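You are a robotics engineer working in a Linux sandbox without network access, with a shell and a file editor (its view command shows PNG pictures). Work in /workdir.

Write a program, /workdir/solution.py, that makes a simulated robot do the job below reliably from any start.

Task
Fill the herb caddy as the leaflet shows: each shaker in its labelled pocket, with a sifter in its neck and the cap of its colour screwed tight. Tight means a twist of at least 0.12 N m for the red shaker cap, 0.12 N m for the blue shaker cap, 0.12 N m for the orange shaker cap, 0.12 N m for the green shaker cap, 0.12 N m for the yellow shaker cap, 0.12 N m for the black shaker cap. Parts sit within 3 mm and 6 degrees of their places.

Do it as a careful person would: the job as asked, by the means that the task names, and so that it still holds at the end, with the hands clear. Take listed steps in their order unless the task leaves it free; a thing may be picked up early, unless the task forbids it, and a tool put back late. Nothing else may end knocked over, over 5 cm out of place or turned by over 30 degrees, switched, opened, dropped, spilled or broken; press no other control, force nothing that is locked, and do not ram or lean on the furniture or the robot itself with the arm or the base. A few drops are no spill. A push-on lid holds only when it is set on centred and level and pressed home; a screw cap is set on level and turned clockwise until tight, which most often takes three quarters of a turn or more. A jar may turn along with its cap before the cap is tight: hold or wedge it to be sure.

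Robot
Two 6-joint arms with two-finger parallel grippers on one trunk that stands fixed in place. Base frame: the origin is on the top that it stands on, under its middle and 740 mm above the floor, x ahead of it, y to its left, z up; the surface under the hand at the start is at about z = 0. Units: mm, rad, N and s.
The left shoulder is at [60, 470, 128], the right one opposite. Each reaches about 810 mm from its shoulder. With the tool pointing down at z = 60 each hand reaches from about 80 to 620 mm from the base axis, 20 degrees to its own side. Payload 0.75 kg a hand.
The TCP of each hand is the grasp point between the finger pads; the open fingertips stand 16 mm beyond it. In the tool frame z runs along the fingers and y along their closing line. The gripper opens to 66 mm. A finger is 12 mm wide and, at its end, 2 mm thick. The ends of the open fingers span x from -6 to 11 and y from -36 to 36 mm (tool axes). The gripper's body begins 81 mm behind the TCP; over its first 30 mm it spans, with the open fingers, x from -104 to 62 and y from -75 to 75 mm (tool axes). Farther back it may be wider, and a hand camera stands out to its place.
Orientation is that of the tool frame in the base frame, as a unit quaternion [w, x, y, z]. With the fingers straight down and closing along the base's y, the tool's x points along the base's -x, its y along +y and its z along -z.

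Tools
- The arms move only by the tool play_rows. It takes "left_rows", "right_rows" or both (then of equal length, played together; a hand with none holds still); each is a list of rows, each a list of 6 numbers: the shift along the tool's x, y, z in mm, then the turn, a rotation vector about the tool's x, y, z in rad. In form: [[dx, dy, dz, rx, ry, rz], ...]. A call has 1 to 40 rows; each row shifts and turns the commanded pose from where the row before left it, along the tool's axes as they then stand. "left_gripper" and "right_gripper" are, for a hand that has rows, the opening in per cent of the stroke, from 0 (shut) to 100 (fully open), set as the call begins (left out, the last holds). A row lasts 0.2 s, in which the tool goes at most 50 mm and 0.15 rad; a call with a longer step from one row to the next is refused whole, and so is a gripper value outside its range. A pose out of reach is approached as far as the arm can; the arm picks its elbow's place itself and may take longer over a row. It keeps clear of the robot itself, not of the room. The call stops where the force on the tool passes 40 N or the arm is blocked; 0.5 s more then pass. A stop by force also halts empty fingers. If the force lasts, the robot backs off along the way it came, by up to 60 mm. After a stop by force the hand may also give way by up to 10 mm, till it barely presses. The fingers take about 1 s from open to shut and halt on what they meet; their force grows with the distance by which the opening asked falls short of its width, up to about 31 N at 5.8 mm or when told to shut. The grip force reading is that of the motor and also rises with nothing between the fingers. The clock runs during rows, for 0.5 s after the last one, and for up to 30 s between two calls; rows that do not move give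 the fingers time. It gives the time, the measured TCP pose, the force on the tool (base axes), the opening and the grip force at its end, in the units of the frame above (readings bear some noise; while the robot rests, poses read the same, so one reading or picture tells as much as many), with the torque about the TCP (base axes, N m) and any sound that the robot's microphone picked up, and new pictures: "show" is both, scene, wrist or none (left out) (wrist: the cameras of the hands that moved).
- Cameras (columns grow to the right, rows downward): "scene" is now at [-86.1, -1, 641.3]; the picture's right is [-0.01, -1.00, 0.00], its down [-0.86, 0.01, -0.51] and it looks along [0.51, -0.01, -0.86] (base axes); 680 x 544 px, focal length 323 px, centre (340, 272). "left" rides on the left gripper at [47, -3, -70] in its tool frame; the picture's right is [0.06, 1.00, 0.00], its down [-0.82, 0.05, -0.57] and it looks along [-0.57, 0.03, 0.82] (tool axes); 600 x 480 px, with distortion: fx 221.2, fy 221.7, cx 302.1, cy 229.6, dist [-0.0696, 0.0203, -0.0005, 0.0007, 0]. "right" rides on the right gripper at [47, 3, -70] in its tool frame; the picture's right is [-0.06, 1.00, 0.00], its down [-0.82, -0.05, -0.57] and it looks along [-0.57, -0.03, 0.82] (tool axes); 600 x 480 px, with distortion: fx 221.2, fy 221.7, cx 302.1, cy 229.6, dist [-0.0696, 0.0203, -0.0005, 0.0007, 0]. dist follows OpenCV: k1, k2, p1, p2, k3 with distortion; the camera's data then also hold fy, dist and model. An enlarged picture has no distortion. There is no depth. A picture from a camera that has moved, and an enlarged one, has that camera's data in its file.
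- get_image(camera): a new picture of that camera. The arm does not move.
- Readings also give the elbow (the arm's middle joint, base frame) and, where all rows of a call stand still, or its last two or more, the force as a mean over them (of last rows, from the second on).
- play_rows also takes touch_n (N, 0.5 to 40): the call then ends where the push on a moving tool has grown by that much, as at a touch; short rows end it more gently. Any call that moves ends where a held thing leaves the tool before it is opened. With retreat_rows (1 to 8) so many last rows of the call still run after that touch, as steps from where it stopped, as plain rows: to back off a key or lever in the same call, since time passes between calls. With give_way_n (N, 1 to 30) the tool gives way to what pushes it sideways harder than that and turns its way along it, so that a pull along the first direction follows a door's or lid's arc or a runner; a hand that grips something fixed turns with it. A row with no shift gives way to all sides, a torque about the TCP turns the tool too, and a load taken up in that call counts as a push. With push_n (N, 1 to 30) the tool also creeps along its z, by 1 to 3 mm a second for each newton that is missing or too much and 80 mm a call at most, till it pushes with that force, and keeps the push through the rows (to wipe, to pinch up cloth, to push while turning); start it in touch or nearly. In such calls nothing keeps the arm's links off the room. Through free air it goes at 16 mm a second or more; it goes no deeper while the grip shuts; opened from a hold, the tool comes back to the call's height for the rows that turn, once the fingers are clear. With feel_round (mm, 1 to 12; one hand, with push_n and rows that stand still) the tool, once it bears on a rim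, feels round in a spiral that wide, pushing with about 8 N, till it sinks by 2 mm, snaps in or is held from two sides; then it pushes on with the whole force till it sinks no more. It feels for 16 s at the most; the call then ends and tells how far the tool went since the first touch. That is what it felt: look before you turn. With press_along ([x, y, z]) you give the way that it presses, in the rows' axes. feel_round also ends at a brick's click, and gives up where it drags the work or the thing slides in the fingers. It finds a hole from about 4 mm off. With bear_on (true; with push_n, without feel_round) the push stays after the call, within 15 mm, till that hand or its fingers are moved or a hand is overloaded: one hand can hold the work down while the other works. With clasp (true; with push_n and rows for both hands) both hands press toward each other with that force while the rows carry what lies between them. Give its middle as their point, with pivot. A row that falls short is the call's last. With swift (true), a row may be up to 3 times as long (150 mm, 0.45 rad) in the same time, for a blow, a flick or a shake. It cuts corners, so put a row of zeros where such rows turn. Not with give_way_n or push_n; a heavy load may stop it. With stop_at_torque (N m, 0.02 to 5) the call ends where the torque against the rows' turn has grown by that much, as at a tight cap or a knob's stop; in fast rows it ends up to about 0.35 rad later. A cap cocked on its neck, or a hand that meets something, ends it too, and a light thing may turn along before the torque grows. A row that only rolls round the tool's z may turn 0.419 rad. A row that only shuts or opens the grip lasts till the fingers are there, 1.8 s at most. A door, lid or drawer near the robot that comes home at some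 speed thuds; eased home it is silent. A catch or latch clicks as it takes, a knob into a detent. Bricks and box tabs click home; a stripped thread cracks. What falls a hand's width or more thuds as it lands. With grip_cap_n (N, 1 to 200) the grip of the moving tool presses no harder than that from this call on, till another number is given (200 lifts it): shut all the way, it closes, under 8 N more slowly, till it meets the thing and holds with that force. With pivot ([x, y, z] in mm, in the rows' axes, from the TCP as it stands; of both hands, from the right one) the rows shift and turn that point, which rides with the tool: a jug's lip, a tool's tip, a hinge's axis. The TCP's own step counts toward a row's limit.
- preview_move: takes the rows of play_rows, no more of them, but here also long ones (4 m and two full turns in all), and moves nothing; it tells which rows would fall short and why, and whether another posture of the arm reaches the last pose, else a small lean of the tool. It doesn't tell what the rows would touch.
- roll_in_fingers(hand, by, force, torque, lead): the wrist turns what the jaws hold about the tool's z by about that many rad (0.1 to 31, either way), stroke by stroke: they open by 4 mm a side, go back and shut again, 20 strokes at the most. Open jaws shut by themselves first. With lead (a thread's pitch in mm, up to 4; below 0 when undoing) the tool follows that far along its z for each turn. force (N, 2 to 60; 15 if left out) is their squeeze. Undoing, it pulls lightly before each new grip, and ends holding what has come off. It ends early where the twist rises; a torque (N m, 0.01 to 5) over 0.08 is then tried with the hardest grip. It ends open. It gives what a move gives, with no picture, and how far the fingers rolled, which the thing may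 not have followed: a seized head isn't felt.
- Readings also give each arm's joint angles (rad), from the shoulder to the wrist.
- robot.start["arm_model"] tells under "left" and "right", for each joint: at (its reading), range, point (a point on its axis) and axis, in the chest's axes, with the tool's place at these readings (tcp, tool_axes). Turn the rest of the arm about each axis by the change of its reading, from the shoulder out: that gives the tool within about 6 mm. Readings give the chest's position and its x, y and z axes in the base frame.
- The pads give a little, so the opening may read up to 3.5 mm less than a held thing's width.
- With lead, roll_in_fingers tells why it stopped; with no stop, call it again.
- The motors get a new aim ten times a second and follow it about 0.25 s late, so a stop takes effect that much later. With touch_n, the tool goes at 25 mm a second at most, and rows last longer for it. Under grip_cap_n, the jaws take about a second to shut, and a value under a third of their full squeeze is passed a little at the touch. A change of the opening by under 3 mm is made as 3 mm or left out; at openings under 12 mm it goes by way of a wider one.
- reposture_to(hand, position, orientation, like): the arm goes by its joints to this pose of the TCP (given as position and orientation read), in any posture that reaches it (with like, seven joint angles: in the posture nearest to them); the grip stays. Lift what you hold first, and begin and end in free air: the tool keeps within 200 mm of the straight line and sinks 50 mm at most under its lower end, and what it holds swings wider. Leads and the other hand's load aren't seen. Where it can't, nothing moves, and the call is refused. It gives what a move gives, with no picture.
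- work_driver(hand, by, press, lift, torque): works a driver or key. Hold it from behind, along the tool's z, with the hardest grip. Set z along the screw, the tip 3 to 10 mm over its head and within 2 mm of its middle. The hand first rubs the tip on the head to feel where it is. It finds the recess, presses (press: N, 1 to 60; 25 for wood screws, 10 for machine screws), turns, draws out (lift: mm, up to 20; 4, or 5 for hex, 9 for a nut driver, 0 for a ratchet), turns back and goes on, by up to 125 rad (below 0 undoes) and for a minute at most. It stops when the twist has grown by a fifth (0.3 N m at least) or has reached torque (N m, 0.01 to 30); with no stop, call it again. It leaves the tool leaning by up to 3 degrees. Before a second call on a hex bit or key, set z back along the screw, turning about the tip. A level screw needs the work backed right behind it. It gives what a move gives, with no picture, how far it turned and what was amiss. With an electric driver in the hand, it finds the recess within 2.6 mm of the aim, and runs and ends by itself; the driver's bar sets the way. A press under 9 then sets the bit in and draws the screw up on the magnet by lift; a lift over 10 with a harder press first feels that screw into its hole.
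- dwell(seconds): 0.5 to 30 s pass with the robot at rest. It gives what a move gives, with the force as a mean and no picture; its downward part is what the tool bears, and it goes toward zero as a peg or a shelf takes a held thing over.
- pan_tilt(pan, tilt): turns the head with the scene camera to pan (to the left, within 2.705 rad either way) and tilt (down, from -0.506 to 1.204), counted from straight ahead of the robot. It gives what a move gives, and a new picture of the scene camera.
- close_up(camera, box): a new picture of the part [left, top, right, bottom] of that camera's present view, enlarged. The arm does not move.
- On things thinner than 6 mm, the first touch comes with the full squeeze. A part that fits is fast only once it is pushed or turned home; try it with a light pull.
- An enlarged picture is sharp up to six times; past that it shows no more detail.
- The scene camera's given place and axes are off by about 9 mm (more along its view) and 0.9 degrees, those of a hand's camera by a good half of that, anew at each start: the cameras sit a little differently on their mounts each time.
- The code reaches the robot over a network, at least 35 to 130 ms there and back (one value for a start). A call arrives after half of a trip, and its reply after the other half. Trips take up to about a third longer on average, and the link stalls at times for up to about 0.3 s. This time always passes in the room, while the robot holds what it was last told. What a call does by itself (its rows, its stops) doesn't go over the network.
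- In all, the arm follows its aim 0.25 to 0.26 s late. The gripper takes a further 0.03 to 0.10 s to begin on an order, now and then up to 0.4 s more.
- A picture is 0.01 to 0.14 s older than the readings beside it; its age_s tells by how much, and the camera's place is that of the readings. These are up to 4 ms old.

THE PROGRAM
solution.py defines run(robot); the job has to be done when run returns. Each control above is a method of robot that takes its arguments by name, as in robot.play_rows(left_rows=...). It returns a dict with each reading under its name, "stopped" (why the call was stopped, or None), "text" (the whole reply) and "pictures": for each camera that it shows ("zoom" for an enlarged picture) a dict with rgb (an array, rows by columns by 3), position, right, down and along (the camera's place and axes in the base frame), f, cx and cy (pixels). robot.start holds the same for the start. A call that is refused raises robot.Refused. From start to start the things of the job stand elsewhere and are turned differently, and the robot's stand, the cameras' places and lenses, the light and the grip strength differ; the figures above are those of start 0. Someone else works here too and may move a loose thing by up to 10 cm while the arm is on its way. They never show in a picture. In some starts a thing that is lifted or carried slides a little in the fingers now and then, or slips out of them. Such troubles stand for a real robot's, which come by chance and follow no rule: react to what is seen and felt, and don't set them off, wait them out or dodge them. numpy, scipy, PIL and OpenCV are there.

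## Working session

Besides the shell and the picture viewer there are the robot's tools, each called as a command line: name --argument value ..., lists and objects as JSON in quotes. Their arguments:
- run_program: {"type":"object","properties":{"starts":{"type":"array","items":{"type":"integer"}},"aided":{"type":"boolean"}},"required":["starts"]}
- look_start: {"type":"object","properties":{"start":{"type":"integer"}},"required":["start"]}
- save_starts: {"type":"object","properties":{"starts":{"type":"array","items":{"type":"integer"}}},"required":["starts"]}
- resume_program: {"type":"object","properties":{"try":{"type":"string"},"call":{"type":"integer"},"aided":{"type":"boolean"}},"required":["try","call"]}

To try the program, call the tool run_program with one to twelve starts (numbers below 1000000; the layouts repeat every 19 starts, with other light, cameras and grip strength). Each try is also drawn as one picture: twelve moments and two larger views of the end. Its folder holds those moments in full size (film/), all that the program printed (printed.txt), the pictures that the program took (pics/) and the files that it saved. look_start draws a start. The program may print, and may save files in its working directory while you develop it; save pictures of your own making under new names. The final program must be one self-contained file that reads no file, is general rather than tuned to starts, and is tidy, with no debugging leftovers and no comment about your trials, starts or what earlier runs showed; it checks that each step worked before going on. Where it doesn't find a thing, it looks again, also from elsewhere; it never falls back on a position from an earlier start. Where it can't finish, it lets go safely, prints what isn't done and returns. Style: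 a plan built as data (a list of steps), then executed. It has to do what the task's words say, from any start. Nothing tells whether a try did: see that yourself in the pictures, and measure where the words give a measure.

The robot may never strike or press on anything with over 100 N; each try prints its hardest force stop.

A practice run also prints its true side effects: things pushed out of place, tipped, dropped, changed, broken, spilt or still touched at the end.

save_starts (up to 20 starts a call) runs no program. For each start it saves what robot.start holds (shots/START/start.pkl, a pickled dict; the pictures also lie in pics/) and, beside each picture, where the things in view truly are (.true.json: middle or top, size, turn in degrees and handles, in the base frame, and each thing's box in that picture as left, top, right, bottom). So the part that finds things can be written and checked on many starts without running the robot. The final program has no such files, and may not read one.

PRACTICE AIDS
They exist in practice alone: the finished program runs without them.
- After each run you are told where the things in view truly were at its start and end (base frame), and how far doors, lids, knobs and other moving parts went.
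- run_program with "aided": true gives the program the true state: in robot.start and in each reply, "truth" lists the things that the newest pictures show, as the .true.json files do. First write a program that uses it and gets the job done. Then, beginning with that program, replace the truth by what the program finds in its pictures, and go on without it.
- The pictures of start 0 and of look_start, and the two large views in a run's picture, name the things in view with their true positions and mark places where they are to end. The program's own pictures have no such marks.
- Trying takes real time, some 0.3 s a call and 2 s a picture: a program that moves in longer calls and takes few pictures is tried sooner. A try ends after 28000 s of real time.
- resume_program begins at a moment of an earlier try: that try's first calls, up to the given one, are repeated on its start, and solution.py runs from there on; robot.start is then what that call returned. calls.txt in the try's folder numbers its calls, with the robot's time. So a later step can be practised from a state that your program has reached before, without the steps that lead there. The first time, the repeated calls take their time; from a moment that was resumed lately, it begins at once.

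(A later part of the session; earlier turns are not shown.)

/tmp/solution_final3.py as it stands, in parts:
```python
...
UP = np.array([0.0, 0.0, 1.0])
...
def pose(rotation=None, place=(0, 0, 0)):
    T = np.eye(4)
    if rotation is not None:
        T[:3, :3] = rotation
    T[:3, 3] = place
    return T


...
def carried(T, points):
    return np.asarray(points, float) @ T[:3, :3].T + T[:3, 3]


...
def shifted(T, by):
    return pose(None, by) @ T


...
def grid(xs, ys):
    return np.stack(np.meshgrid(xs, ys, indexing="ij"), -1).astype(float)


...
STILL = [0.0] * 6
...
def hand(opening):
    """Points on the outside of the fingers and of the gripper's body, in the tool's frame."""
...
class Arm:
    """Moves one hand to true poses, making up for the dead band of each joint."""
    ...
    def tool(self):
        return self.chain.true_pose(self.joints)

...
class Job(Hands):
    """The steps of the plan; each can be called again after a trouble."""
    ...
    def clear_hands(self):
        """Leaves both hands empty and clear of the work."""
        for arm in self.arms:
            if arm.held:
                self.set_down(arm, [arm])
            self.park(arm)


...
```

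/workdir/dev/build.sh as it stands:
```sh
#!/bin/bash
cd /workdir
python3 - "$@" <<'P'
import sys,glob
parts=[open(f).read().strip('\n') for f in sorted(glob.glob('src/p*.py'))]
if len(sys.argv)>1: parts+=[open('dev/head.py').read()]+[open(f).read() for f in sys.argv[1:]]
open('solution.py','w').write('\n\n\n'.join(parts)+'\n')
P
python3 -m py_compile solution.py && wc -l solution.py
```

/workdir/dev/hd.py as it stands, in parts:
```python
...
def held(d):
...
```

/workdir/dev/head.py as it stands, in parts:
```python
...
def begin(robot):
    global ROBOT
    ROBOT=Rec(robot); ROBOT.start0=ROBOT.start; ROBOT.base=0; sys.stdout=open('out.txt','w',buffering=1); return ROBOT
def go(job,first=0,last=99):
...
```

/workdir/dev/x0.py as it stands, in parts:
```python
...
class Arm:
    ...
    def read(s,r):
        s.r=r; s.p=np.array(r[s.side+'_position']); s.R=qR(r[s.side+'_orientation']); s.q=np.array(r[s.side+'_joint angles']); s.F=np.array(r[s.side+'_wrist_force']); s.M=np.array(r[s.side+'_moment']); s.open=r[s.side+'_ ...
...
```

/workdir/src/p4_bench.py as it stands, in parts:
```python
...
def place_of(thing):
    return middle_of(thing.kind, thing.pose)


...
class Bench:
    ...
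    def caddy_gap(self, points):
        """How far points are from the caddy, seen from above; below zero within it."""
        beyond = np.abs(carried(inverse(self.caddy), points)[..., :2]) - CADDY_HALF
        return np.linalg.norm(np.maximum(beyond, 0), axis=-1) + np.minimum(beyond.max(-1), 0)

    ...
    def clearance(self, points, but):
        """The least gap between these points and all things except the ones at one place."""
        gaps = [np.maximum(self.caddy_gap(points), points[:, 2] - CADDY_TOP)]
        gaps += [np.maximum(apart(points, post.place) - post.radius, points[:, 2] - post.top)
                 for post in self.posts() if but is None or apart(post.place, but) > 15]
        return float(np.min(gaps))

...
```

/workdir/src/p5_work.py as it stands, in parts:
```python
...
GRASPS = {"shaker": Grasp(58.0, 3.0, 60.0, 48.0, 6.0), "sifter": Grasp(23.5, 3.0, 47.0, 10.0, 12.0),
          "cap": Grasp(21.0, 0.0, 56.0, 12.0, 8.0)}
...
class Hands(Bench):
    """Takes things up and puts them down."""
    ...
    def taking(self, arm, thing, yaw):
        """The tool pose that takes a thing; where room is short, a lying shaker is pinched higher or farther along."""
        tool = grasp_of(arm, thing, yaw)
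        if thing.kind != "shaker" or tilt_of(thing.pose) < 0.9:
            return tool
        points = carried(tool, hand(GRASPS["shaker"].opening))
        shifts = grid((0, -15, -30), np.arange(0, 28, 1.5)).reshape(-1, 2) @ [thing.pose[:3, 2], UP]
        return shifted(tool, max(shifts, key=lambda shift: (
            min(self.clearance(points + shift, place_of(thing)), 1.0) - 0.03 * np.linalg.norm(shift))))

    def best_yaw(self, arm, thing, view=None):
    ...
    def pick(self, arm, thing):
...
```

```bash
cd /workdir && for f in d5 d6 d7 e18 e19 e20 z1 z5 z9; do echo "== $f"; cat dev/$f.py; done; echo; grep -H "slip\|slid\|not where\|gone" runs/07[036]*/printed.txt runs/06*/printed.txt | cut -c1-170
```

```text
== d5
from d1 import *
COL={'garlic':'yellow','oregano':'green','chilli':'red','seasoning':'orange','salt':'blue','pepper':'black'}
FREE=(8,8,8,.25,.25,.25)
def job(f):
    d=drop(f); t=d['truth']; kind='cap' if 'cap' in t['name'] else 'sifter'; c=t['name'].split()[0] if kind=='cap' else None; p=d['place']; out=[]; ims=[]
    for k,v in enumerate(d['views']):
        t0=time.time(); fs=find_fallen(v,kind,c,p[:2]-30,p[:2]+30,FREE)
        u=find(v,kind,c,p[:2]-20,p[:2]+20,LYING); u='u%.2f/%d'%u[0][1:3] if u else ''
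        if not fs: out.append('NONE'+u); ims.append(im(v)); continue
        T=fs[0].pose
        out.append('%s sl%3.0f s%.2f/%d %s'%(np.round(middle_of(kind,T)-p).astype(int),np.degrees(slant_of(T)),fs[0].seen,fs[0].count,u))
        ims.append(overlay(v,[(kind,c,T)],crop=1.3))
    return f[14:-4]+' %s %d %.1fs| '%(c or kind,t['tilt'],time.time()-t0)+' | '.join(out),ims
if __name__=='__main__':
    from multiprocessing import Pool
    fs=[f for f in sorted(glob.glob('runs/030_*/drop_[0-9]*.pkl')) if not pickle.load(open(f,'rb'))['truth']['name'].endswith('shaker')]
    R=Pool(2).map(job,fs)
    for r in R: print(r[0])
    mont([r[1][int(sys.argv[1])] for r in R],cols=4,w=440,labels=[r[0][:22] for r in R])
== d6
from d1 import *
COL={'garlic':'yellow','oregano':'green','chilli':'red','seasoning':'orange','salt':'blue','pepper':'black'}
def job(f):
    d=drop(f); out=[]; W=d['caddy']@inverse(standing((*d['true_caddy']['centre'][:2],0),np.radians(d['true_caddy']['yaw'])))
    cad=[carried(d['caddy'],body_of('caddy'))]
    for t in d['truth']:
        if not('shaker' in t['name'] or 'sifter' in t['name']) or t['tilt']<=8: continue
        kind='cap' if 'cap' in t['name'] else 'sifter' if 'sifter' in t['name'] else 'shaker'
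        c=None if kind=='sifter' else t['name'].split()[0] if kind=='cap' else COL[t['name'].split()[0]]
        p=carried(W,t['centre']); t0=time.time()
        fs=sorted([x for v,z in zip(d['views'][1:],ZONES) for x in find_fallen(v,kind,c,*z,(8,8,8,.1,.1,.1))],key=backing,reverse=True)
        us=sorted([x for v,z in zip(d['views'][1:],ZONES) for x in find(v,kind,c,*z,FROM_AFAR)],key=clarity,reverse=True)
        def show(fs,n):
            o=[];seen=[]
            for x in fs:
                m=middle_of(kind,x.pose)
                if all(apart(m,s)>25 for s in seen): seen.append(m); o.append('%s sl%.0f s%.2f/%d'%(np.round(m-p).astype(int),np.degrees(slant_of(x.pose)),x.seen,x.count))
            return '; '.join(o[:n])
        if kind=='sifter': us=[u for u in us if apart(u.pose[:3,3],p)<30]
        out.append('%s %s %s %s t%d %.0fs| %s | UP %s'%(f[14:16],kind,c,p.astype(int)[:2],t['tilt'],time.time()-t0,show(fs,2 if kind!='sifter' else 4),show(us,1)))
    return '\n'.join(out)
from multiprocessing import Pool
for r in Pool(2).map(job,sorted(glob.glob('runs/030_*/drop_scene.pkl'))): print(r)
d=drop('runs/030_start1/drop_01.pkl'); p=d['place']
for v in d['views']:
    for dbt in (STANDING,(8,8,4,.15,.15,.2)):
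        fs=find(v,'shaker','green',p[:2]-25,p[:2]+25,dbt); print([('%s sl%.0f s%.2f/%d'%(np.round(middle_of('shaker',x.pose)-p).astype(int),np.degrees(slant_of(x.pose)),x.seen,x.count)) for x in fs[:1]],end=' ')
    print()
== d7
from d1 import *
def job(f):
    d=drop(f); t=d['truth']; kind='cap' if 'cap' in t['name'] else 'sifter'; c=t['name'].split()[0] if kind=='cap' else None; p=d['place']; out=[]; ims=[]
    for k,v in enumerate(d['views']):
        fs=find_fallen(v,kind,c,p[:2]-30,p[:2]+30,FALLEN)
        u=find_tipped(v,kind,c,standing(at_height(p,2)),20,STANDING); u='u sl%.0f %.2f/%d'%(np.degrees(slant_of(u.pose)),*u[1:3]) if u else ''
        out.append(('sl%3.0f s%.2f/%d '%(np.degrees(slant_of(fs[0].pose)),fs[0].seen,fs[0].count) if fs else 'NONE ')+u)
    return f[14:-4]+' %s %d | '%(c or kind,t['tilt'])+' | '.join(out)
if __name__=='__main__':
    from multiprocessing import Pool
    fs=[f for f in sorted(glob.glob('runs/030_*/drop_[0-9]*.pkl')) if not pickle.load(open(f,'rb'))['truth']['name'].endswith('shaker')]
    for r in Pool(2).map(job,fs): print(r)
== e18
# dev only: lets parts fall at random moments while they are carried
def run(robot):
    robot=begin(robot); job=Job(robot)
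    rng=np.random.default_rng(int(robot.start['pictures']['scene']['rgb'].astype(int).sum())%100000)
    st=dict(left=None,count=0)
    inner=Arm.rows; pick=Hands.pick
    def pk(self,arm,thing):
        st['left']=None; pick(self,arm,thing)
        if st['count']<4 and rng.random()<.17: st['left']=int(rng.uniform(0,48))
    def rows(self,rows,opening=None,**o):
        if self.held and st['left'] is not None and not o and opening is None:
            k=st['left']
            if k<len(rows):
                st['left']=None; st['count']+=1
                if k: inner(self,rows[:k])
                print('DROP',self.held.kind,self.held.colour,(self.tool@self.held.pose)[:3,3],'gap %.0f'%job.caddy_gap(self.tool[:3,3]),'#%d'%ROBOT.n)
                inner(self,rows[k:k+2],self.opening+7); r=inner(self,[STILL],0)
                r['stopped']='dev: the held thing left the tool'; return r
            st['left']-=len(rows)
        return inner(self,rows,opening,**o)
    Hands.pick=pk; Arm.rows=rows
    go(job)
== e19
# dev only: resume, then go on
def run(robot):
    robot=begin(robot); now=robot.start
    job,step=load_state(robot,'/workdir/runs/046_start134/state_06.pkl')
    for a in job.arms: a.let_feel(now)
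    job.arms[1].drops.append(job.arms[1].tool[:3,3])
    job.recover(False)
    go(job,6,7)
== e20
# dev only: resume, then go on
def run(robot):
    robot=begin(robot); now=robot.start
    if now['time']<750:
        job,step=load_state(robot,'/workdir/runs/046_start141/state_11.pkl')
        for a in job.arms: a.let_feel(now)
        job.recover(False)
        go(job,11,12)
    else:
        job,step=load_state(robot,'/workdir/runs/046_start143/state_11.pkl')
        for a in job.arms: a.let_feel(now)
        job.arms[1].drops.append(np.array([267.5,122.7,93.3]))
        job.recover(False)
        job.search()
        job.loose=[t for t in job.loose if t.kind!='sifter' or slant_of(t.pose)>.5]+[t for t in job.loose if t.kind=='sifter' and slant_of(t.pose)<=.5]
        fallen=[t for t in job.loose if t.kind=='sifter' and slant_of(t.pose)>.5]
        print('fallen',[ps(t.pose) for t in fallen])
        if fallen:
            try: job.pick(job.arms[1],fallen[0])
            except Trouble as t:
                print('T',t); job.recover(False)
        go(job,11,12)
== z1
NAMES=dict(yellow='garlic',green='oregano',blue='salt',red='chilli',black='pepper',orange='seasoning')
def true_turn(colour,camera='scene'):
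    ROBOT.get_image(camera=camera)
    c=tr(ROBOT,'caddy'); s=tr(ROBOT,NAMES[colour]+' shaker'); k=tr(ROBOT,colour+' shaker cap')
    if not c or not s: return None
    return (s[0]['yaw']-c[0]['yaw']+45)%90-45, c[0]['yaw'], k and k[0]['yaw']
def run(robot):
    robot=begin(robot); job=Job(robot); cur=[None]
    tw=Job.twist
    def twist(self,arm,colour):
        cur[0]=colour
        print('  YAW',colour,'before',true_turn(colour,arm.side),'%.3f'%arm.wrist)
        tw(self,arm,colour)
        print('  YAW',colour,'after',true_turn(colour,arm.side),'%.3f'%arm.wrist)
        if colour in self.tight:
            t=true_turn(colour,arm.side)
            caddy=self.fit_caddy(arm,arm.look(),on_table(self.caddy),NEAR_BY); caddy=self.caddy if caddy is None else caddy
            shaker=caddy@self.seated['shaker',colour]
            view=self.towards(arm,arm.look(carried(shaker,1.2*body_of('shaker'))),shaker[:3,3])
            fit=find_near(view,'shaker',colour,shaker,2,(1.5,1.5,.5,.004,.004,.15))
            print('  EST',colour,t,fit and ('%.1f'%np.degrees(wrapped(yaw_of(inverse(caddy)@fit.pose),np.pi/2)),'%.2f'%fit.seen,fit.count))
            pickle.dump(dict(colour=colour,true=t,caddy=caddy,shaker=shaker,view={**view.__dict__,'maps':{},'image':view.image.clip(0,255).astype('u1'),'clear':view.clear.astype('u1')}),open('sq_%s.pkl'%colour,'wb'))
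    Job.twist=twist
    nu=Job.nip_up
    def nip_up(self,arm):
        r=nu(self,arm)
        if r:
            w,t=arm.wrist,arm.twist
            print('  YAW',cur[0],'tight',true_turn(cur[0],arm.side),'%.3f'%w,'twist %.2f'%t)
        return r
    Job.nip_up=nip_up
    lg=Job.let_go
    def let_go(self,arm,by=13):
        if by==STROKE and cur[0] in self.tight: print('  YAW',cur[0],'back',true_turn(cur[0],arm.side),'%.3f'%arm.wrist,'twist %.2f'%arm.twist)
        lg(self,arm,by)
    Job.let_go=let_go
    go(job)
== z5
NAMES=dict(yellow='garlic',green='oregano',blue='salt',red='chilli',black='pepper',orange='seasoning')
def true_turn(colour,camera='scene'):
    ROBOT.get_image(camera=camera)
    c=tr(ROBOT,'caddy'); s=tr(ROBOT,NAMES[colour]+' shaker'); k=tr(ROBOT,colour+' shaker cap')
    if not c or not s: return None
    return (s[0]['yaw']-c[0]['yaw']+45)%90-45, c[0]['yaw'], k and k[0]['yaw']
def run(robot):
    robot=begin(robot); job,first=load_state(robot,'/workdir/runs/063_start325/state_14.pkl'); cur=[None]
    tw=Job.twist
    def twist(self,arm,colour):
        cur[0]=colour
        print('  YAW',colour,'before',true_turn(colour,arm.side),'%.3f'%arm.wrist)
        tw(self,arm,colour)
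        print('  YAW',colour,'after',true_turn(colour,arm.side),'%.3f'%arm.wrist)
        if colour in self.tight:
            t=true_turn(colour,arm.side)
            caddy=self.fit_caddy(arm,arm.look(),on_table(self.caddy),NEAR_BY); caddy=self.caddy if caddy is None else caddy
            shaker=caddy@self.seated['shaker',colour]
            view=self.towards(arm,arm.look(carried(shaker,1.2*body_of('shaker'))),shaker[:3,3])
            fit=find_near(view,'shaker',colour,shaker,2,(1.5,1.5,.5,.004,.004,.15))
            print('  EST',colour,t,fit and ('%.1f'%np.degrees(wrapped(yaw_of(inverse(caddy)@fit.pose),np.pi/2)),'%.2f'%fit.seen,fit.count))
            pickle.dump(dict(colour=colour,true=t,caddy=caddy,shaker=shaker,view={**view.__dict__,'maps':{},'image':view.image.clip(0,255).astype('u1'),'clear':view.clear.astype('u1')}),open('sq_%s.pkl'%colour,'wb'))
    Job.twist=twist
    nu=Job.nip_up
    def nip_up(self,arm):
        r=nu(self,arm)
        if r:
            w,t=arm.wrist,arm.twist
            print('  YAW',cur[0],'tight',true_turn(cur[0],arm.side),'%.3f'%w,'twist %.2f'%t)
        return r
    Job.nip_up=nip_up
    lg=Job.let_go
    def let_go(self,arm,by=13):
        if by==STROKE and cur[0] in self.tight: print('  YAW',cur[0],'back',true_turn(cur[0],arm.side),'%.3f'%arm.wrist,'twist %.2f'%arm.twist)
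        lg(self,arm,by)
    Job.let_go=let_go
    go(job,first,18)
== z9
import sys,json,numpy as np,cv2
from PIL import Image
sys.path.insert(0,'/workdir')
from solution import *
np.set_printoptions(precision=1,suppress=True)
D='/workdir/runs/073_start504/pics/'
def load(n,g=None):
    p=json.load(open(D+n+'.json')); p['rgb']=np.array(Image.open(D+n+'.png').convert('RGB'))
    gains=balance_of(p['rgb']) if g is None else g
    return View(p,camera_pose(p),gains),p
g=balance_of(np.array(Image.open(D+'102_left.png').convert('RGB')))
out=[]
for n in('164_zoom','166_zoom','168_zoom','197_zoom','200_zoom'):
    v,p=load(n,g)
    ray=v.camera[:3,:3]@np.r_[(v.size/2-v.centre)/v.focal,1]; place=v.camera[:3,3]+ray*(45-v.camera[2,3])/ray[2]
    fits=[('up',f) for fl in (12,34) for f in [find_tipped(v,'shaker','orange',standing(at_height(place,fl)),20,STANDING)] if f]
    fits+=[('fallen',f) for fl in (2,12,34) for f in find_fallen(v,'shaker','orange',place[:2]-30,place[:2]+30,FALLEN,fl)[:1]]
    im=p['rgb'].copy()
    for w,f in fits: print(n,w,middle_of('shaker',f.pose),'slant %.0f bottom %.0f seen %.2f n %d'%(np.degrees(slant_of(f.pose)),bottom_of('shaker',f.pose),f.seen,f.count))
    for w,f in sorted(fits,key=lambda x:backing(x[1]))[-1:]:
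        for e in shaker_outline(carried(inverse(f.pose),v.camera[:3,3]),'orange'):
            for q in v.pixels(carried(f.pose,e.points)): cv2.circle(im,tuple(int(a) for a in q),3,(0,0,255),-1)
    out.append(cv2.resize(im,(500,400)))
Image.fromarray(np.vstack([np.hstack(out[:3]),np.hstack(out[3:]+[0*out[0]])])).save('/tmp/fp.png')

runs/070_start402/printed.txt:stand the blue shaker in its pocket: the part has slipped from the fingers
runs/070_start402/printed.txt:stand the blue shaker in its pocket: the part has slipped from the fingers
runs/070_start404/printed.txt:stand the green shaker in its pocket: the part has slipped from the fingers
runs/070_start404/printed.txt:put a sifter in the black shaker: the part has slipped from the fingers
runs/070_start407/printed.txt:stand the black shaker in its pocket: the part has slipped from the fingers
runs/070_start409/printed.txt:stand the blue shaker in its pocket: the part has slipped from the fingers
runs/070_start409/printed.txt:screw the red cap tight: the part has gone from under the hand
runs/070_start410/printed.txt:screw the orange cap tight: the part has gone from under the hand
runs/073_start501/printed.txt:stand the black shaker in its pocket: the part has slipped from the fingers
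runs/073_start504/printed.txt:stand the orange shaker in its pocket: the part is not where it was
runs/073_start504/printed.txt:stand the orange shaker in its pocket: the part is not where it was
runs/073_start506/printed.txt:stand the black shaker in its pocket: the part has slipped from the fingers
runs/073_start509/printed.txt:put a sifter in the green shaker: the part has gone from under the hand
runs/073_start510/printed.txt:stand the red shaker in its pocket: the part has slipped from the fingers
runs/076_start515/printed.txt:stand the orange shaker in its pocket: the part has slipped from the fingers
runs/076_start516/printed.txt:stand the green shaker in its pocket: the part has slipped from the fingers
runs/076_start518/printed.txt:stand the yellow shaker in its pocket: the part is not where it was
runs/076_start519/printed.txt:stand the green shaker in its pocket: the part is not where it was
runs/076_start519/printed.txt:stand the green shaker in its pocket: the part has slipped from the fingers
runs/076_start520/printed.txt:stand the blue shaker in its pocket: the shaker has slid down in the fingers
```

```bash
cd /workdir && python3 - <<'P'
f='src/p5_work.py'
s=open(f).read()
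def sub(old,new,n=1):
    global s
    assert s.count(old)==n,(old,s.count(old)); s=s.replace(old,new)
sub('''        points = carried(tool, hand(GRASPS["shaker"].opening))
        shifts = grid((0, -15, -30), np.arange(0, 28, 1.5)).reshape(-1, 2) @ [thing.pose[:3, 2], UP]
        return shifted(tool, max(shifts, key=lambda shift: (
            min(self.clearance(points + shift, place_of(thing)), 1.0) - 0.03 * np.linalg.norm(shift))))
''','''        points = carried(tool, hand(GRASPS["shaker"].opening + 8))
        shifts = grid((0, -15, -30), range(26)).reshape(-1, 2) @ [thing.pose[:3, 2], UP]
        return shifted(tool, max(shifts, key=lambda shift: (
            min(self.clearance(points + shift, place_of(thing)), 0) - 0.03 * np.linalg.norm(shift))))
''')
open(f,'w').write(s)
P
cat > dev/z14.py <<'P'
# dev only: lets shakers fall at random moments while they are carried
def run(robot):
    robot=begin(robot); job=Job(robot)
    rng=np.random.default_rng(int(robot.start['pictures']['scene']['rgb'].astype(int).sum())%100000)
    st=dict(left=None,count=0,done=[])
    inner=Arm.rows; pick=Hands.pick
    def pk(self,arm,thing):
        st['left']=None; pick(self,arm,thing)
        if thing.colour not in st['done']: st['left']=int(rng.uniform(0,40))
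    def rows(self,rows,opening=None,**o):
        if self.held and st['left'] is not None and not o and opening is None:
            k=st['left']
            if k<len(rows):
                st['left']=None; st['count']+=1; st['done'].append(self.held.colour)
                if k: inner(self,rows[:k])
                print('DROP',self.held.kind,self.held.colour,(self.tool@self.held.pose)[:3,3],'gap %.0f'%job.caddy_gap(self.tool[:3,3]),'#%d'%ROBOT.n)
                inner(self,rows[k:k+2],self.opening+7); r=inner(self,[STILL],0)
                r['stopped']='dev: the held thing left the tool'; return r
            st['left']-=len(rows)
        return inner(self,rows,opening,**o)
    Hands.pick=pk; Arm.rows=rows
    go(job,0,10)
    job.clear_hands()
P
dev/build.sh dev/z14.py
```

```text
2414 solution.py
```

run_program --starts '[600,601,602,603,604,605,606,607,608,609,610,611]'

```text
start 600: the program ran to its end; ended at 1087 s after 591 calls; force stops 0; side effects: none; picture: runs/079_start600/film.png
truly, at the start (base frame, mm): bamboo herb caddy middle [348.0, 35.0, 17.0], turned -78.0 degrees; garlic shaker middle [398.0, 382.0, 41.0], turned -98.0 degrees; white sifter middle [252.0, 390.0, 11.0], turned -93.0 degrees; oregano shaker middle [394.0, 310.0, 41.0], turned -89.0 degrees; white sifter middle [249.0, 318.0, 11.0], turned -93.0 degrees; salt shaker middle [390.0, 238.0, 41.0], turned -85.0 degrees; white sifter middle [245.0, 246.0, 11.0], turned -93.0 degrees; chilli shaker middle [394.0, -178.0, 41.0], turned -95.0 degrees; white sifter middle [248.0, -178.0, 11.0], turned -90.0 degrees; pepper shaker middle [394.0, -250.0, 41.0], turned -86.0 degrees; white sifter middle [109.0, -254.0, 7.0], turned 106.0 degrees; seasoning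 shaker middle [394.0, -322.0, 41.0], turned -82.0 degrees; white sifter middle [213.0, -328.0, 11.0], turned -175.0 degrees; red shaker cap middle [325.0, 386.0, 15.0], turned -93.0 degrees; blue shaker cap middle [321.0, 314.0, 15.0], turned -93.0 degrees; orange shaker cap middle [318.0, 242.0, 15.0], turned -93.0 degrees
truly, at the end (base frame, mm): bamboo herb caddy middle [335.0, 25.0, 17.0], turned -78.0 degrees; garlic shaker middle [289.0, 92.0, 49.0], turned 103.0 degrees; white sifter middle [253.0, 390.0, 11.0], turned -93.0 degrees; oregano shaker middle [368.0, 111.0, 49.0], turned 12.0 degrees; white sifter middle [249.0, 318.0, 11.0], turned -93.0 degrees; salt shaker middle [320.0, -56.0, 49.0], turned 102.0 degrees; white sifter middle [245.0, 246.0, 11.0], turned -93.0 degrees; chilli shaker middle [384.0, 36.0, 49.0], turned -78.0 degrees; white sifter middle [248.0, -178.0, 11.0], turned -90.0 degrees; pepper shaker middle [304.0, 18.0, 49.0], turned 12.0 degrees; white sifter middle [109.0, -254.0, 7.0], turned 106.0 degrees; seasoning shaker middle [401.0, -38.0, 49.0], turned 102.0 degrees; white sifter middle [213.0, -328.0, 11.0], turned -175.0 degrees; red shaker cap middle [325.0, 386.0, 15.0], turned -93.0 degrees; blue shaker cap middle [322.0, 314.0, 15.0], turned -93.0 degrees; orange shaker cap middle [314.0, 238.0, 15.0], turned -92.0 degrees

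start 601: the program ran to its end; ended at 722 s after 482 calls; force stops 0; side effects: none; picture: runs/079_start601/film.png
truly, at the start (base frame, mm): bamboo herb caddy middle [335.0, -14.0, 17.0], turned 28.0 degrees; garlic shaker middle [444.0, 342.0, 41.0], turned -95.0 degrees; white sifter middle [298.0, 342.0, 11.0], turned -90.0 degrees; oregano shaker middle [444.0, 270.0, 41.0], turned -86.0 degrees; white sifter middle [298.0, 270.0, 11.0], turned -90.0 degrees; salt shaker middle [444.0, 198.0, 41.0], turned -82.0 degrees; white sifter middle [298.0, 198.0, 11.0], turned -90.0 degrees; chilli shaker middle [449.0, -229.0, 41.0], turned -96.0 degrees; white sifter middle [303.0, -226.0, 11.0], turned -91.0 degrees; pepper shaker middle [447.0, -301.0, 41.0], turned -87.0 degrees; white sifter middle [273.0, -276.0, 11.0], turned 179.0 degrees; seasoning shaker middle [446.0, -373.0, 41.0], turned -83.0 degrees; white sifter middle [164.0, -288.0, 7.0], turned 176.0 degrees; red shaker cap middle [371.0, 342.0, 15.0], turned -90.0 degrees; blue shaker cap middle [371.0, 270.0, 15.0], turned -90.0 degrees; orange shaker cap middle [371.0, 198.0, 15.0], turned -90.0 degrees
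truly, at the end (base frame, mm): bamboo herb caddy middle [317.0, -49.0, 17.0], turned 30.0 degrees; garlic shaker middle [266.0, -114.0, 49.0], turned -59.0 degrees; white sifter middle [298.0, 342.0, 11.0], turned -90.0 degrees; oregano shaker middle [226.0, -43.0, 49.0], turned 120.0 degrees; white sifter middle [298.0, 270.0, 11.0], turned -90.0 degrees; salt shaker middle [398.0, -40.0, 49.0], turned -150.0 degrees; white sifter middle [281.0, 171.0, 11.0], turned -87.0 degrees; chilli shaker middle [292.0, -5.0, 49.0], turned -152.0 degrees; white sifter middle [302.0, -230.0, 11.0], turned -90.0 degrees; pepper shaker middle [333.0, -77.0, 49.0], turned -150.0 degrees; white sifter middle [272.0, -280.0, 11.0], turned -180.0 degrees; seasoning shaker middle [358.0, 32.0, 49.0], turned 30.0 degrees; white sifter middle [164.0, -288.0, 7.0], turned 176.0 degrees; red shaker cap middle [371.0, 342.0, 15.0], turned -90.0 degrees; blue shaker cap middle [371.0, 270.0, 15.0], turned -90.0 degrees; orange shaker cap middle [377.0, 196.0, 15.0], turned -93.0 degrees

start 602: the program ran to its end; ended at 823 s after 513 calls; force stops 0; side effects: none; picture: runs/079_start602/film.png
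truly, at the start (base frame, mm): bamboo herb caddy middle [355.0, 20.0, 17.0], turned -95.0 degrees; garlic shaker middle [395.0, 395.0, 41.0], turned -97.0 degrees; white sifter middle [249.0, 401.0, 11.0], turned -92.0 degrees; oregano shaker middle [392.0, 324.0, 41.0], turned -88.0 degrees; white sifter middle [246.0, 329.0, 11.0], turned -92.0 degrees; salt shaker middle [389.0, 252.0, 41.0], turned -84.0 degrees; white sifter middle [243.0, 257.0, 11.0], turned -92.0 degrees; chilli shaker middle [394.0, -178.0, 41.0], turned -95.0 degrees; white sifter middle [248.0, -178.0, 11.0], turned -90.0 degrees; pepper shaker middle [394.0, -250.0, 41.0], turned -86.0 degrees; white sifter middle [219.0, -333.0, 11.0], turned 59.0 degrees; seasoning shaker middle [394.0, -322.0, 41.0], turned -82.0 degrees; white sifter middle [139.0, -258.0, 7.0], turned -145.0 degrees; red shaker cap middle [322.0, 398.0, 15.0], turned -92.0 degrees; blue shaker cap middle [319.0, 326.0, 15.0], turned -92.0 degrees; orange shaker cap middle [316.0, 254.0, 15.0], turned -92.0 degrees
truly, at the end (base frame, mm): bamboo herb caddy middle [348.0, 31.0, 17.0], turned -95.0 degrees; garlic shaker middle [323.0, 110.0, 49.0], turned -5.0 degrees; white sifter middle [249.0, 401.0, 11.0], turned -92.0 degrees; oregano shaker middle [404.0, 103.0, 49.0], turned 85.0 degrees; white sifter middle [246.0, 329.0, 11.0], turned -92.0 degrees; salt shaker middle [310.0, -42.0, 49.0], turned -5.0 degrees; white sifter middle [243.0, 257.0, 11.0], turned -92.0 degrees; chilli shaker middle [398.0, 27.0, 49.0], turned -95.0 degrees; white sifter middle [248.0, -178.0, 11.0], turned -90.0 degrees; pepper shaker middle [317.0, 33.0, 49.0], turned 175.0 degrees; white sifter middle [219.0, -333.0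, 11.0], turned 59.0 degrees; seasoning shaker middle [392.0, -49.0, 49.0], turned -95.0 degrees; white sifter middle [139.0, -258.0, 7.0], turned -145.0 degrees; red shaker cap middle [322.0, 398.0, 15.0], turned -92.0 degrees; blue shaker cap middle [319.0, 326.0, 15.0], turned -92.0 degrees; orange shaker cap middle [316.0, 254.0, 15.0], turned -92.0 degrees

start 603: the program ran to its end; ended at 1319 s after 625 calls; force stops 0; side effects: none; picture: runs/079_start603/film.png
truly, at the start (base frame, mm): bamboo herb caddy middle [292.0, 27.0, 17.0], turned -66.0 degrees; garlic shaker middle [394.0, 392.0, 41.0], turned -95.0 degrees; white sifter middle [248.0, 392.0, 11.0], turned -90.0 degrees; oregano shaker middle [394.0, 320.0, 41.0], turned -86.0 degrees; white sifter middle [248.0, 320.0, 11.0], turned -90.0 degrees; salt shaker middle [394.0, 248.0, 41.0], turned -82.0 degrees; white sifter middle [248.0, 248.0, 11.0], turned -90.0 degrees; chilli shaker middle [394.0, -178.0, 41.0], turned -95.0 degrees; white sifter middle [248.0, -178.0, 11.0], turned -90.0 degrees; pepper shaker middle [394.0, -250.0, 41.0], turned -86.0 degrees; white sifter middle [170.0, -339.0, 7.0], turned 5.0 degrees; seasoning shaker middle [394.0, -322.0, 41.0], turned -82.0 degrees; white sifter middle [256.0, -342.0, 11.0], turned 165.0 degrees; red shaker cap middle [321.0, 392.0, 15.0], turned -90.0 degrees; blue shaker cap middle [321.0, 320.0, 15.0], turned -90.0 degrees; orange shaker cap middle [321.0, 248.0, 15.0], turned -90.0 degrees
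truly, at the end (base frame, mm): bamboo herb caddy middle [292.0, 27.0, 17.0], turned -66.0 degrees; garlic shaker middle [232.0, 84.0, 49.0], turned 114.0 degrees; white sifter middle [248.0, 392.0, 11.0], turned -90.0 degrees; oregano shaker middle [306.0, 117.0, 49.0], turned -66.0 degrees; white sifter middle [248.0, 320.0, 11.0], turned -90.0 degrees; salt shaker middle [294.0, -55.0, 49.0], turned 114.0 degrees; white sifter middle [248.0, 248.0, 11.0], turned -90.0 degrees; chilli shaker middle [338.0, 48.0, 49.0], turned -156.0 degrees; white sifter middle [-57.0, -213.0, 7.0], turned -64.0 degrees; pepper shaker middle [263.0, 14.0, 49.0], turned 23.0 degrees; white sifter middle [170.0, -339.0, 7.0], turned 5.0 degrees; seasoning shaker middle [368.0, -21.0, 49.0], turned -66.0 degrees; white sifter middle [256.0, -342.0, 11.0], turned 165.0 degrees; red shaker cap middle [321.0, 392.0, 15.0], turned -90.0 degrees; blue shaker cap middle [321.0, 320.0, 15.0], turned -90.0 degrees; orange shaker cap middle [321.0, 248.0, 15.0], turned -90.0 degrees

start 604: the program ran to its end; ended at 941 s after 564 calls; force stops 0; side effects: none; picture: runs/079_start604/film.png
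truly, at the start (base frame, mm): bamboo herb caddy middle [375.0, 2.0, 17.0], turned -90.0 degrees; garlic shaker middle [429.0, 354.0, 41.0], turned -91.0 degrees; white sifter middle [283.0, 344.0, 11.0], turned -86.0 degrees; oregano shaker middle [433.0, 282.0, 41.0], turned -82.0 degrees; white sifter middle [288.0, 273.0, 11.0], turned -86.0 degrees; salt shaker middle [438.0, 210.0, 41.0], turned -78.0 degrees; white sifter middle [292.0, 201.0, 11.0], turned -86.0 degrees; chilli shaker middle [455.0, -230.0, 41.0], turned -94.0 degrees; white sifter middle [309.0, -232.0, 11.0], turned -89.0 degrees; pepper shaker middle [456.0, -302.0, 41.0], turned -85.0 degrees; white sifter middle [157.0, -315.0, 7.0], turned 150.0 degrees; seasoning shaker middle [456.0, -374.0, 41.0], turned -81.0 degrees; white sifter middle [286.0, -403.0, 11.0], turned -117.0 degrees; red shaker cap middle [356.0, 349.0, 15.0], turned -86.0 degrees; blue shaker cap middle [360.0, 277.0, 15.0], turned -86.0 degrees; orange shaker cap middle [365.0, 205.0, 15.0], turned -86.0 degrees
truly, at the end (base frame, mm): bamboo herb caddy middle [353.0, -29.0, 17.0], turned -90.0 degrees; garlic shaker middle [321.0, 47.0, 49.0], turned 90.0 degrees; white sifter middle [283.0, 344.0, 11.0], turned -86.0 degrees; oregano shaker middle [402.0, 48.0, 49.0], turned 91.0 degrees; white sifter middle [288.0, 272.0, 11.0], turned -86.0 degrees; salt shaker middle [322.0, -105.0, 49.0], turned 90.0 degrees; white sifter middle [292.0, 201.0, 11.0], turned -86.0 degrees; chilli shaker middle [403.0, -28.0, 49.0], turned -180.0 degrees; white sifter middle [278.0, -306.0, 11.0], turned -83.0 degrees; pepper shaker middle [321.0, -29.0, 49.0], turned 180.0 degrees; white sifter middle [157.0, -315.0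, 7.0], turned 150.0 degrees; seasoning shaker middle [404.0, -105.0, 49.0], turned 1.0 degrees; white sifter middle [286.0, -403.0, 11.0], turned -117.0 degrees; red shaker cap middle [356.0, 349.0, 15.0], turned -86.0 degrees; blue shaker cap middle [361.0, 285.0, 15.0], turned -94.0 degrees; orange shaker cap middle [333.0, 252.0, 15.0], turned -90.0 degrees

start 605: the program ran to its end; ended at 1044 s after 584 calls; force stops 0; side effects: none; picture: runs/079_start605/film.png
truly, at the start (base frame, mm): bamboo herb caddy middle [385.0, 29.0, 17.0], turned -101.0 degrees; garlic shaker middle [452.0, 396.0, 41.0], turned -98.0 degrees; white sifter middle [306.0, 403.0, 11.0], turned -93.0 degrees; oregano shaker middle [448.0, 324.0, 41.0], turned -89.0 degrees; white sifter middle [302.0, 331.0, 11.0], turned -93.0 degrees; salt shaker middle [445.0, 252.0, 41.0], turned -85.0 degrees; white sifter middle [299.0, 259.0, 11.0], turned -93.0 degrees; chilli shaker middle [453.0, -169.0, 41.0], turned -95.0 degrees; white sifter middle [307.0, -169.0, 11.0], turned -90.0 degrees; pepper shaker middle [453.0, -241.0, 41.0], turned -86.0 degrees; white sifter middle [199.0, -240.0, 7.0], turned -3.0 degrees; seasoning shaker middle [453.0, -313.0, 41.0], turned -82.0 degrees; white sifter middle [93.0, -243.0, 7.0], turned 10.0 degrees; red shaker cap middle [379.0, 400.0, 15.0], turned -93.0 degrees; blue shaker cap middle [375.0, 328.0, 15.0], turned -93.0 degrees; orange shaker cap middle [372.0, 256.0, 15.0], turned -93.0 degrees
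truly, at the end (base frame, mm): bamboo herb caddy middle [357.0, 57.0, 17.0], turned -100.0 degrees; garlic shaker middle [339.0, 137.0, 49.0], turned -10.0 degrees; white sifter middle [306.0, 403.0, 11.0], turned -93.0 degrees; oregano shaker middle [419.0, 122.0, 49.0], turned 80.0 degrees; white sifter middle [303.0, 331.0, 11.0], turned -93.0 degrees; salt shaker middle [313.0, -13.0, 49.0], turned -11.0 degrees; white sifter middle [299.0, 259.0, 11.0], turned -93.0 degrees; chilli shaker middle [406.0, 48.0, 49.0], turned -100.0 degrees; white sifter middle [307.0, -169.0, 11.0], turned -90.0 degrees; pepper shaker middle [326.0, 62.0, 49.0], turned -100.0 degrees; white sifter middle [199.0, -240.0, 7.0], turned -3.0 degrees; seasoning shaker middle [393.0, -27.0, 49.0], turned -10.0 degrees; white sifter middle [93.0, -243.0, 7.0], turned 10.0 degrees; red shaker cap middle [379.0, 399.0, 15.0], turned -93.0 degrees; blue shaker cap middle [376.0, 327.0, 15.0], turned -93.0 degrees; orange shaker cap middle [372.0, 256.0, 15.0], turned -93.0 degrees

start 606: the program ran to its end; ended at 925 s after 553 calls; force stops 0; side effects: none; picture: runs/079_start606/film.png
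truly, at the start (base frame, mm): bamboo herb caddy middle [373.0, -39.0, 17.0], turned -88.0 degrees; garlic shaker middle [424.0, 329.0, 41.0], turned -89.0 degrees; white sifter middle [279.0, 315.0, 11.0], turned -84.0 degrees; oregano shaker middle [431.0, 258.0, 41.0], turned -80.0 degrees; white sifter middle [286.0, 243.0, 11.0], turned -84.0 degrees; salt shaker middle [438.0, 186.0, 41.0], turned -76.0 degrees; white sifter middle [293.0, 172.0, 11.0], turned -84.0 degrees; chilli shaker middle [444.0, -228.0, 41.0], turned -95.0 degrees; white sifter middle [298.0, -228.0, 11.0], turned -90.0 degrees; pepper shaker middle [444.0, -300.0, 41.0], turned -86.0 degrees; white sifter middle [221.0, -300.0, 7.0], turned -123.0 degrees; seasoning shaker middle [444.0, -372.0, 41.0], turned -82.0 degrees; white sifter middle [93.0, -280.0, 7.0], turned -75.0 degrees; red shaker cap middle [351.0, 322.0, 15.0], turned -84.0 degrees; blue shaker cap middle [358.0, 250.0, 15.0], turned -84.0 degrees; orange shaker cap middle [366.0, 179.0, 15.0], turned -84.0 degrees
truly, at the end (base frame, mm): bamboo herb caddy middle [346.0, -36.0, 17.0], turned -89.0 degrees; garlic shaker middle [312.0, 38.0, 49.0], turned 1.0 degrees; white sifter middle [279.0, 315.0, 11.0], turned -84.0 degrees; oregano shaker middle [394.0, 41.0, 49.0], turned -178.0 degrees; white sifter middle [286.0, 243.0, 11.0], turned -84.0 degrees; salt shaker middle [315.0, -113.0, 49.0], turned 1.0 degrees; white sifter middle [293.0, 172.0, 11.0], turned -84.0 degrees; chilli shaker middle [396.0, -35.0, 49.0], turned 2.0 degrees; white sifter middle [298.0, -228.0, 11.0], turned -90.0 degrees; pepper shaker middle [313.0, -37.0, 49.0], turned 2.0 degrees; white sifter middle [221.0, -300.0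, 7.0], turned -123.0 degrees; seasoning shaker middle [398.0, -110.0, 49.0], turned -178.0 degrees; white sifter middle [93.0, -280.0, 7.0], turned -75.0 degrees; red shaker cap middle [351.0, 322.0, 15.0], turned -84.0 degrees; blue shaker cap middle [358.0, 250.0, 15.0], turned -84.0 degrees; orange shaker cap middle [362.0, 181.0, 15.0], turned -83.0 degrees

start 607: the program ran to its end; ended at 1226 s after 626 calls; force stops 0; side effects: none; picture: runs/079_start607/film.png
truly, at the start (base frame, mm): bamboo herb caddy middle [291.0, 53.0, 17.0], turned -177.0 degrees; garlic shaker middle [400.0, 363.0, 41.0], turned -95.0 degrees; white sifter middle [254.0, 362.0, 11.0], turned -90.0 degrees; oregano shaker middle [400.0, 291.0, 41.0], turned -86.0 degrees; white sifter middle [254.0, 290.0, 11.0], turned -90.0 degrees; salt shaker middle [400.0, 219.0, 41.0], turned -82.0 degrees; white sifter middle [254.0, 218.0, 11.0], turned -90.0 degrees; chilli shaker middle [394.0, -178.0, 41.0], turned -95.0 degrees; white sifter middle [248.0, -178.0, 11.0], turned -90.0 degrees; pepper shaker middle [394.0, -250.0, 41.0], turned -86.0 degrees; white sifter middle [156.0, -257.0, 7.0], turned -126.0 degrees; seasoning shaker middle [394.0, -322.0, 41.0], turned -82.0 degrees; white sifter middle [217.0, -308.0, 11.0], turned 16.0 degrees; red shaker cap middle [327.0, 362.0, 15.0], turned -90.0 degrees; blue shaker cap middle [327.0, 290.0, 15.0], turned -90.0 degrees; orange shaker cap middle [327.0, 218.0, 15.0], turned -90.0 degrees
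truly, at the end (base frame, mm): bamboo herb caddy middle [282.0, 65.0, 17.0], turned -177.0 degrees; garlic shaker middle [356.0, 102.0, 49.0], turned 2.0 degrees; white sifter middle [254.0, 362.0, 11.0], turned -90.0 degrees; oregano shaker middle [362.0, 19.0, 49.0], turned 3.0 degrees; white sifter middle [242.0, 292.0, 11.0], turned -39.0 degrees; salt shaker middle [205.0, 92.0, 49.0], turned -87.0 degrees; white sifter middle [207.0, 164.0, 28.0], turned 80.0 degrees; chilli shaker middle [285.0, 15.0, 49.0], turned -86.0 degrees; white sifter middle [248.0, -178.0, 11.0], turned -90.0 degrees; pepper shaker middle [280.0, 97.0, 49.0], turned 93.0 degrees; white sifter middle [156.0, -257.0, 7.0], turned -126.0 degrees; seasoning shaker middle [209.0, 10.0, 49.0], turned 3.0 degrees; white sifter middle [217.0, -308.0, 11.0], turned 16.0 degrees; red shaker cap middle [327.0, 363.0, 15.0], turned -90.0 degrees; blue shaker cap middle [330.0, 319.0, 15.0], turned -86.0 degrees; orange shaker cap middle [353.0, 197.0, 15.0], turned -94.0 degrees

start 608: the program ran to its end; ended at 782 s after 469 calls; force stops 0; side effects: none; picture: runs/079_start608/film.png
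truly, at the start (base frame, mm): bamboo herb caddy middle [306.0, 25.0, 17.0], turned 20.0 degrees; garlic shaker middle [407.0, 371.0, 41.0], turned -95.0 degrees; white sifter middle [261.0, 371.0, 11.0], turned -90.0 degrees; oregano shaker middle [407.0, 299.0, 41.0], turned -86.0 degrees; white sifter middle [261.0, 299.0, 11.0], turned -90.0 degrees; salt shaker middle [407.0, 227.0, 41.0], turned -82.0 degrees; white sifter middle [261.0, 227.0, 11.0], turned -90.0 degrees; chilli shaker middle [394.0, -178.0, 41.0], turned -95.0 degrees; white sifter middle [248.0, -178.0, 11.0], turned -90.0 degrees; pepper shaker middle [394.0, -250.0, 41.0], turned -86.0 degrees; white sifter middle [172.0, -294.0, 7.0], turned 154.0 degrees; seasoning shaker middle [394.0, -322.0, 41.0], turned -82.0 degrees; white sifter middle [248.0, -322.0, 11.0], turned -90.0 degrees; red shaker cap middle [334.0, 371.0, 15.0], turned -90.0 degrees; blue shaker cap middle [334.0, 299.0, 15.0], turned -90.0 degrees; orange shaker cap middle [334.0, 227.0, 15.0], turned -90.0 degrees
truly, at the end (base frame, mm): bamboo herb caddy middle [306.0, 25.0, 17.0], turned 20.0 degrees; garlic shaker middle [246.0, -31.0, 49.0], turned -160.0 degrees; white sifter middle [257.0, 382.0, 11.0], turned -86.0 degrees; oregano shaker middle [218.0, 46.0, 49.0], turned 20.0 degrees; white sifter middle [233.0, 288.0, 11.0], turned -88.0 degrees; salt shaker middle [388.0, 20.0, 49.0], turned -70.0 degrees; white sifter middle [261.0, 227.0, 11.0], turned -90.0 degrees; chilli shaker middle [289.0, 72.0, 49.0], turned 19.0 degrees; white sifter middle [248.0, -178.0, 11.0], turned -90.0 degrees; pepper shaker middle [317.0, -5.0, 49.0], turned -71.0 degrees; white sifter middle [172.0, -294.0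, 7.0], turned 154.0 degrees; seasoning shaker middle [361.0, 98.0, 49.0], turned 20.0 degrees; white sifter middle [248.0, -322.0, 11.0], turned -90.0 degrees; red shaker cap middle [334.0, 371.0, 15.0], turned -90.0 degrees; blue shaker cap middle [340.0, 293.0, 15.0], turned -84.0 degrees; orange shaker cap middle [334.0, 227.0, 15.0], turned -90.0 degrees

start 609: the program ran to its end; ended at 1041 s after 580 calls; force stops 0; side effects: none; picture: runs/079_start609/film.png
truly, at the start (base frame, mm): bamboo herb caddy middle [362.0, 15.0, 17.0], turned -90.0 degrees; garlic shaker middle [400.0, 388.0, 41.0], turned -94.0 degrees; white sifter middle [254.0, 387.0, 11.0], turned -89.0 degrees; oregano shaker middle [400.0, 316.0, 41.0], turned -85.0 degrees; white sifter middle [254.0, 315.0, 11.0], turned -89.0 degrees; salt shaker middle [401.0, 244.0, 41.0], turned -81.0 degrees; white sifter middle [255.0, 243.0, 11.0], turned -89.0 degrees; chilli shaker middle [394.0, -178.0, 41.0], turned -95.0 degrees; white sifter middle [248.0, -178.0, 11.0], turned -90.0 degrees; pepper shaker middle [394.0, -250.0, 41.0], turned -86.0 degrees; white sifter middle [263.0, -292.0, 11.0], turned -21.0 degrees; seasoning shaker middle [394.0, -322.0, 41.0], turned -82.0 degrees; white sifter middle [172.0, -279.0, 7.0], turned -27.0 degrees; red shaker cap middle [327.0, 388.0, 15.0], turned -89.0 degrees; blue shaker cap middle [327.0, 316.0, 15.0], turned -89.0 degrees; orange shaker cap middle [328.0, 244.0, 15.0], turned -89.0 degrees
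truly, at the end (base frame, mm): bamboo herb caddy middle [342.0, 34.0, 17.0], turned -88.0 degrees; garlic shaker middle [309.0, 108.0, 49.0], turned 92.0 degrees; white sifter middle [254.0, 387.0, 11.0], turned -89.0 degrees; oregano shaker middle [390.0, 111.0, 49.0], turned 2.0 degrees; white sifter middle [254.0, 315.0, 11.0], turned -89.0 degrees; salt shaker middle [314.0, -43.0, 49.0], turned 2.0 degrees; white sifter middle [255.0, 243.0, 11.0], turned -89.0 degrees; chilli shaker middle [392.0, 36.0, 49.0], turned -178.0 degrees; white sifter middle [248.0, -178.0, 11.0], turned -90.0 degrees; pepper shaker middle [310.0, 34.0, 49.0], turned 93.0 degrees; white sifter middle [239.0, -338.0, 11.0], turned -176.0 degrees; seasoning shaker middle [395.0, -40.0, 49.0], turned 92.0 degrees; white sifter middle [172.0, -279.0, 7.0], turned -27.0 degrees; red shaker cap middle [327.0, 388.0, 15.0], turned -89.0 degrees; blue shaker cap middle [327.0, 316.0, 15.0], turned -89.0 degrees; orange shaker cap middle [327.0, 239.0, 15.0], turned -86.0 degrees

start 610: the program ran to its end; ended at 831 s after 535 calls; force stops 0; side effects: none; picture: runs/079_start610/film.png
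truly, at the start (base frame, mm): bamboo herb caddy middle [331.0, -21.0, 17.0], turned 95.0 degrees; garlic shaker middle [394.0, 333.0, 41.0], turned -91.0 degrees; white sifter middle [248.0, 324.0, 11.0], turned -86.0 degrees; oregano shaker middle [398.0, 262.0, 41.0], turned -82.0 degrees; white sifter middle [252.0, 253.0, 11.0], turned -86.0 degrees; salt shaker middle [403.0, 190.0, 41.0], turned -78.0 degrees; white sifter middle [257.0, 181.0, 11.0], turned -86.0 degrees; chilli shaker middle [400.0, -230.0, 41.0], turned -96.0 degrees; white sifter middle [254.0, -229.0, 11.0], turned -91.0 degrees; pepper shaker middle [400.0, -302.0, 41.0], turned -87.0 degrees; white sifter middle [109.0, -336.0, 7.0], turned -40.0 degrees; seasoning shaker middle [399.0, -374.0, 41.0], turned -83.0 degrees; white sifter middle [179.0, -395.0, 7.0], turned -80.0 degrees; red shaker cap middle [321.0, 329.0, 15.0], turned -86.0 degrees; blue shaker cap middle [325.0, 257.0, 15.0], turned -86.0 degrees; orange shaker cap middle [330.0, 185.0, 15.0], turned -86.0 degrees
truly, at the end (base frame, mm): bamboo herb caddy middle [331.0, -21.0, 17.0], turned 95.0 degrees; garlic shaker middle [369.0, -94.0, 49.0], turned 95.0 degrees; white sifter middle [248.0, 324.0, 11.0], turned -86.0 degrees; oregano shaker middle [287.0, -101.0, 49.0], turned 5.0 degrees; white sifter middle [252.0, 253.0, 11.0], turned -86.0 degrees; salt shaker middle [356.0, 58.0, 49.0], turned 6.0 degrees; white sifter middle [173.0, 181.0, 7.0], turned -158.0 degrees; chilli shaker middle [281.0, -25.0, 49.0], turned 5.0 degrees; white sifter middle [255.0, -229.0, 11.0], turned -91.0 degrees; pepper shaker middle [363.0, -18.0, 49.0], turned 5.0 degrees; white sifter middle [109.0, -336.0, 7.0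], turned -40.0 degrees; seasoning shaker middle [275.0, 51.0, 49.0], turned -175.0 degrees; white sifter middle [179.0, -395.0, 7.0], turned -80.0 degrees; red shaker cap middle [321.0, 329.0, 15.0], turned -86.0 degrees; blue shaker cap middle [330.0, 259.0, 15.0], turned -82.0 degrees; orange shaker cap middle [335.0, 180.0, 15.0], turned -85.0 degrees

start 611: the program ran to its end; ended at 700 s after 429 calls; force stops 0; side effects: none; picture: runs/079_start611/film.png
truly, at the start (base frame, mm): bamboo herb caddy middle [358.0, -83.0, 17.0], turned 158.0 degrees; garlic shaker middle [456.0, 301.0, 41.0], turned -95.0 degrees; white sifter middle [310.0, 302.0, 11.0], turned -90.0 degrees; oregano shaker middle [456.0, 229.0, 41.0], turned -86.0 degrees; white sifter middle [310.0, 230.0, 11.0], turned -90.0 degrees; salt shaker middle [455.0, 157.0, 41.0], turned -82.0 degrees; white sifter middle [309.0, 158.0, 11.0], turned -90.0 degrees; chilli shaker middle [456.0, -284.0, 41.0], turned -97.0 degrees; white sifter middle [310.0, -280.0, 11.0], turned -92.0 degrees; pepper shaker middle [454.0, -356.0, 41.0], turned -88.0 degrees; white sifter middle [308.0, -352.0, 11.0], turned -92.0 degrees; seasoning shaker middle [452.0, -428.0, 41.0], turned -84.0 degrees; white sifter middle [210.0, -376.0, 7.0], turned -145.0 degrees; red shaker cap middle [383.0, 302.0, 15.0], turned -90.0 degrees; blue shaker cap middle [383.0, 230.0, 15.0], turned -90.0 degrees; orange shaker cap middle [382.0, 158.0, 15.0], turned -90.0 degrees
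truly, at the end (base frame, mm): bamboo herb caddy middle [359.0, -83.0, 17.0], turned 158.0 degrees; garlic shaker middle [440.0, -81.0, 49.0], turned 68.0 degrees; white sifter middle [299.0, 325.0, 11.0], turned -104.0 degrees; oregano shaker middle [411.0, -157.0, 49.0], turned 158.0 degrees; white sifter middle [310.0, 230.0, 11.0], turned -90.0 degrees; salt shaker middle [300.0, -26.0, 49.0], turned -112.0 degrees; white sifter middle [309.0, 158.0, 11.0], turned -90.0 degrees; chilli shaker middle [341.0, -129.0, 49.0], turned 159.0 degrees; white sifter middle [310.0, -280.0, 11.0], turned -92.0 degrees; pepper shaker middle [370.0, -54.0, 49.0], turned 68.0 degrees; white sifter middle [308.0, -352.0, 11.0], turned -92.0 degrees; seasoning shaker middle [270.0, -101.0, 49.0], turned -22.0 degrees; white sifter middle [210.0, -376.0, 7.0], turned -145.0 degrees; red shaker cap middle [375.0, 309.0, 15.0], turned -93.0 degrees; blue shaker cap middle [364.0, 197.0, 15.0], turned -99.0 degrees; orange shaker cap middle [382.0, 157.0, 15.0], turned -90.0 degrees
```

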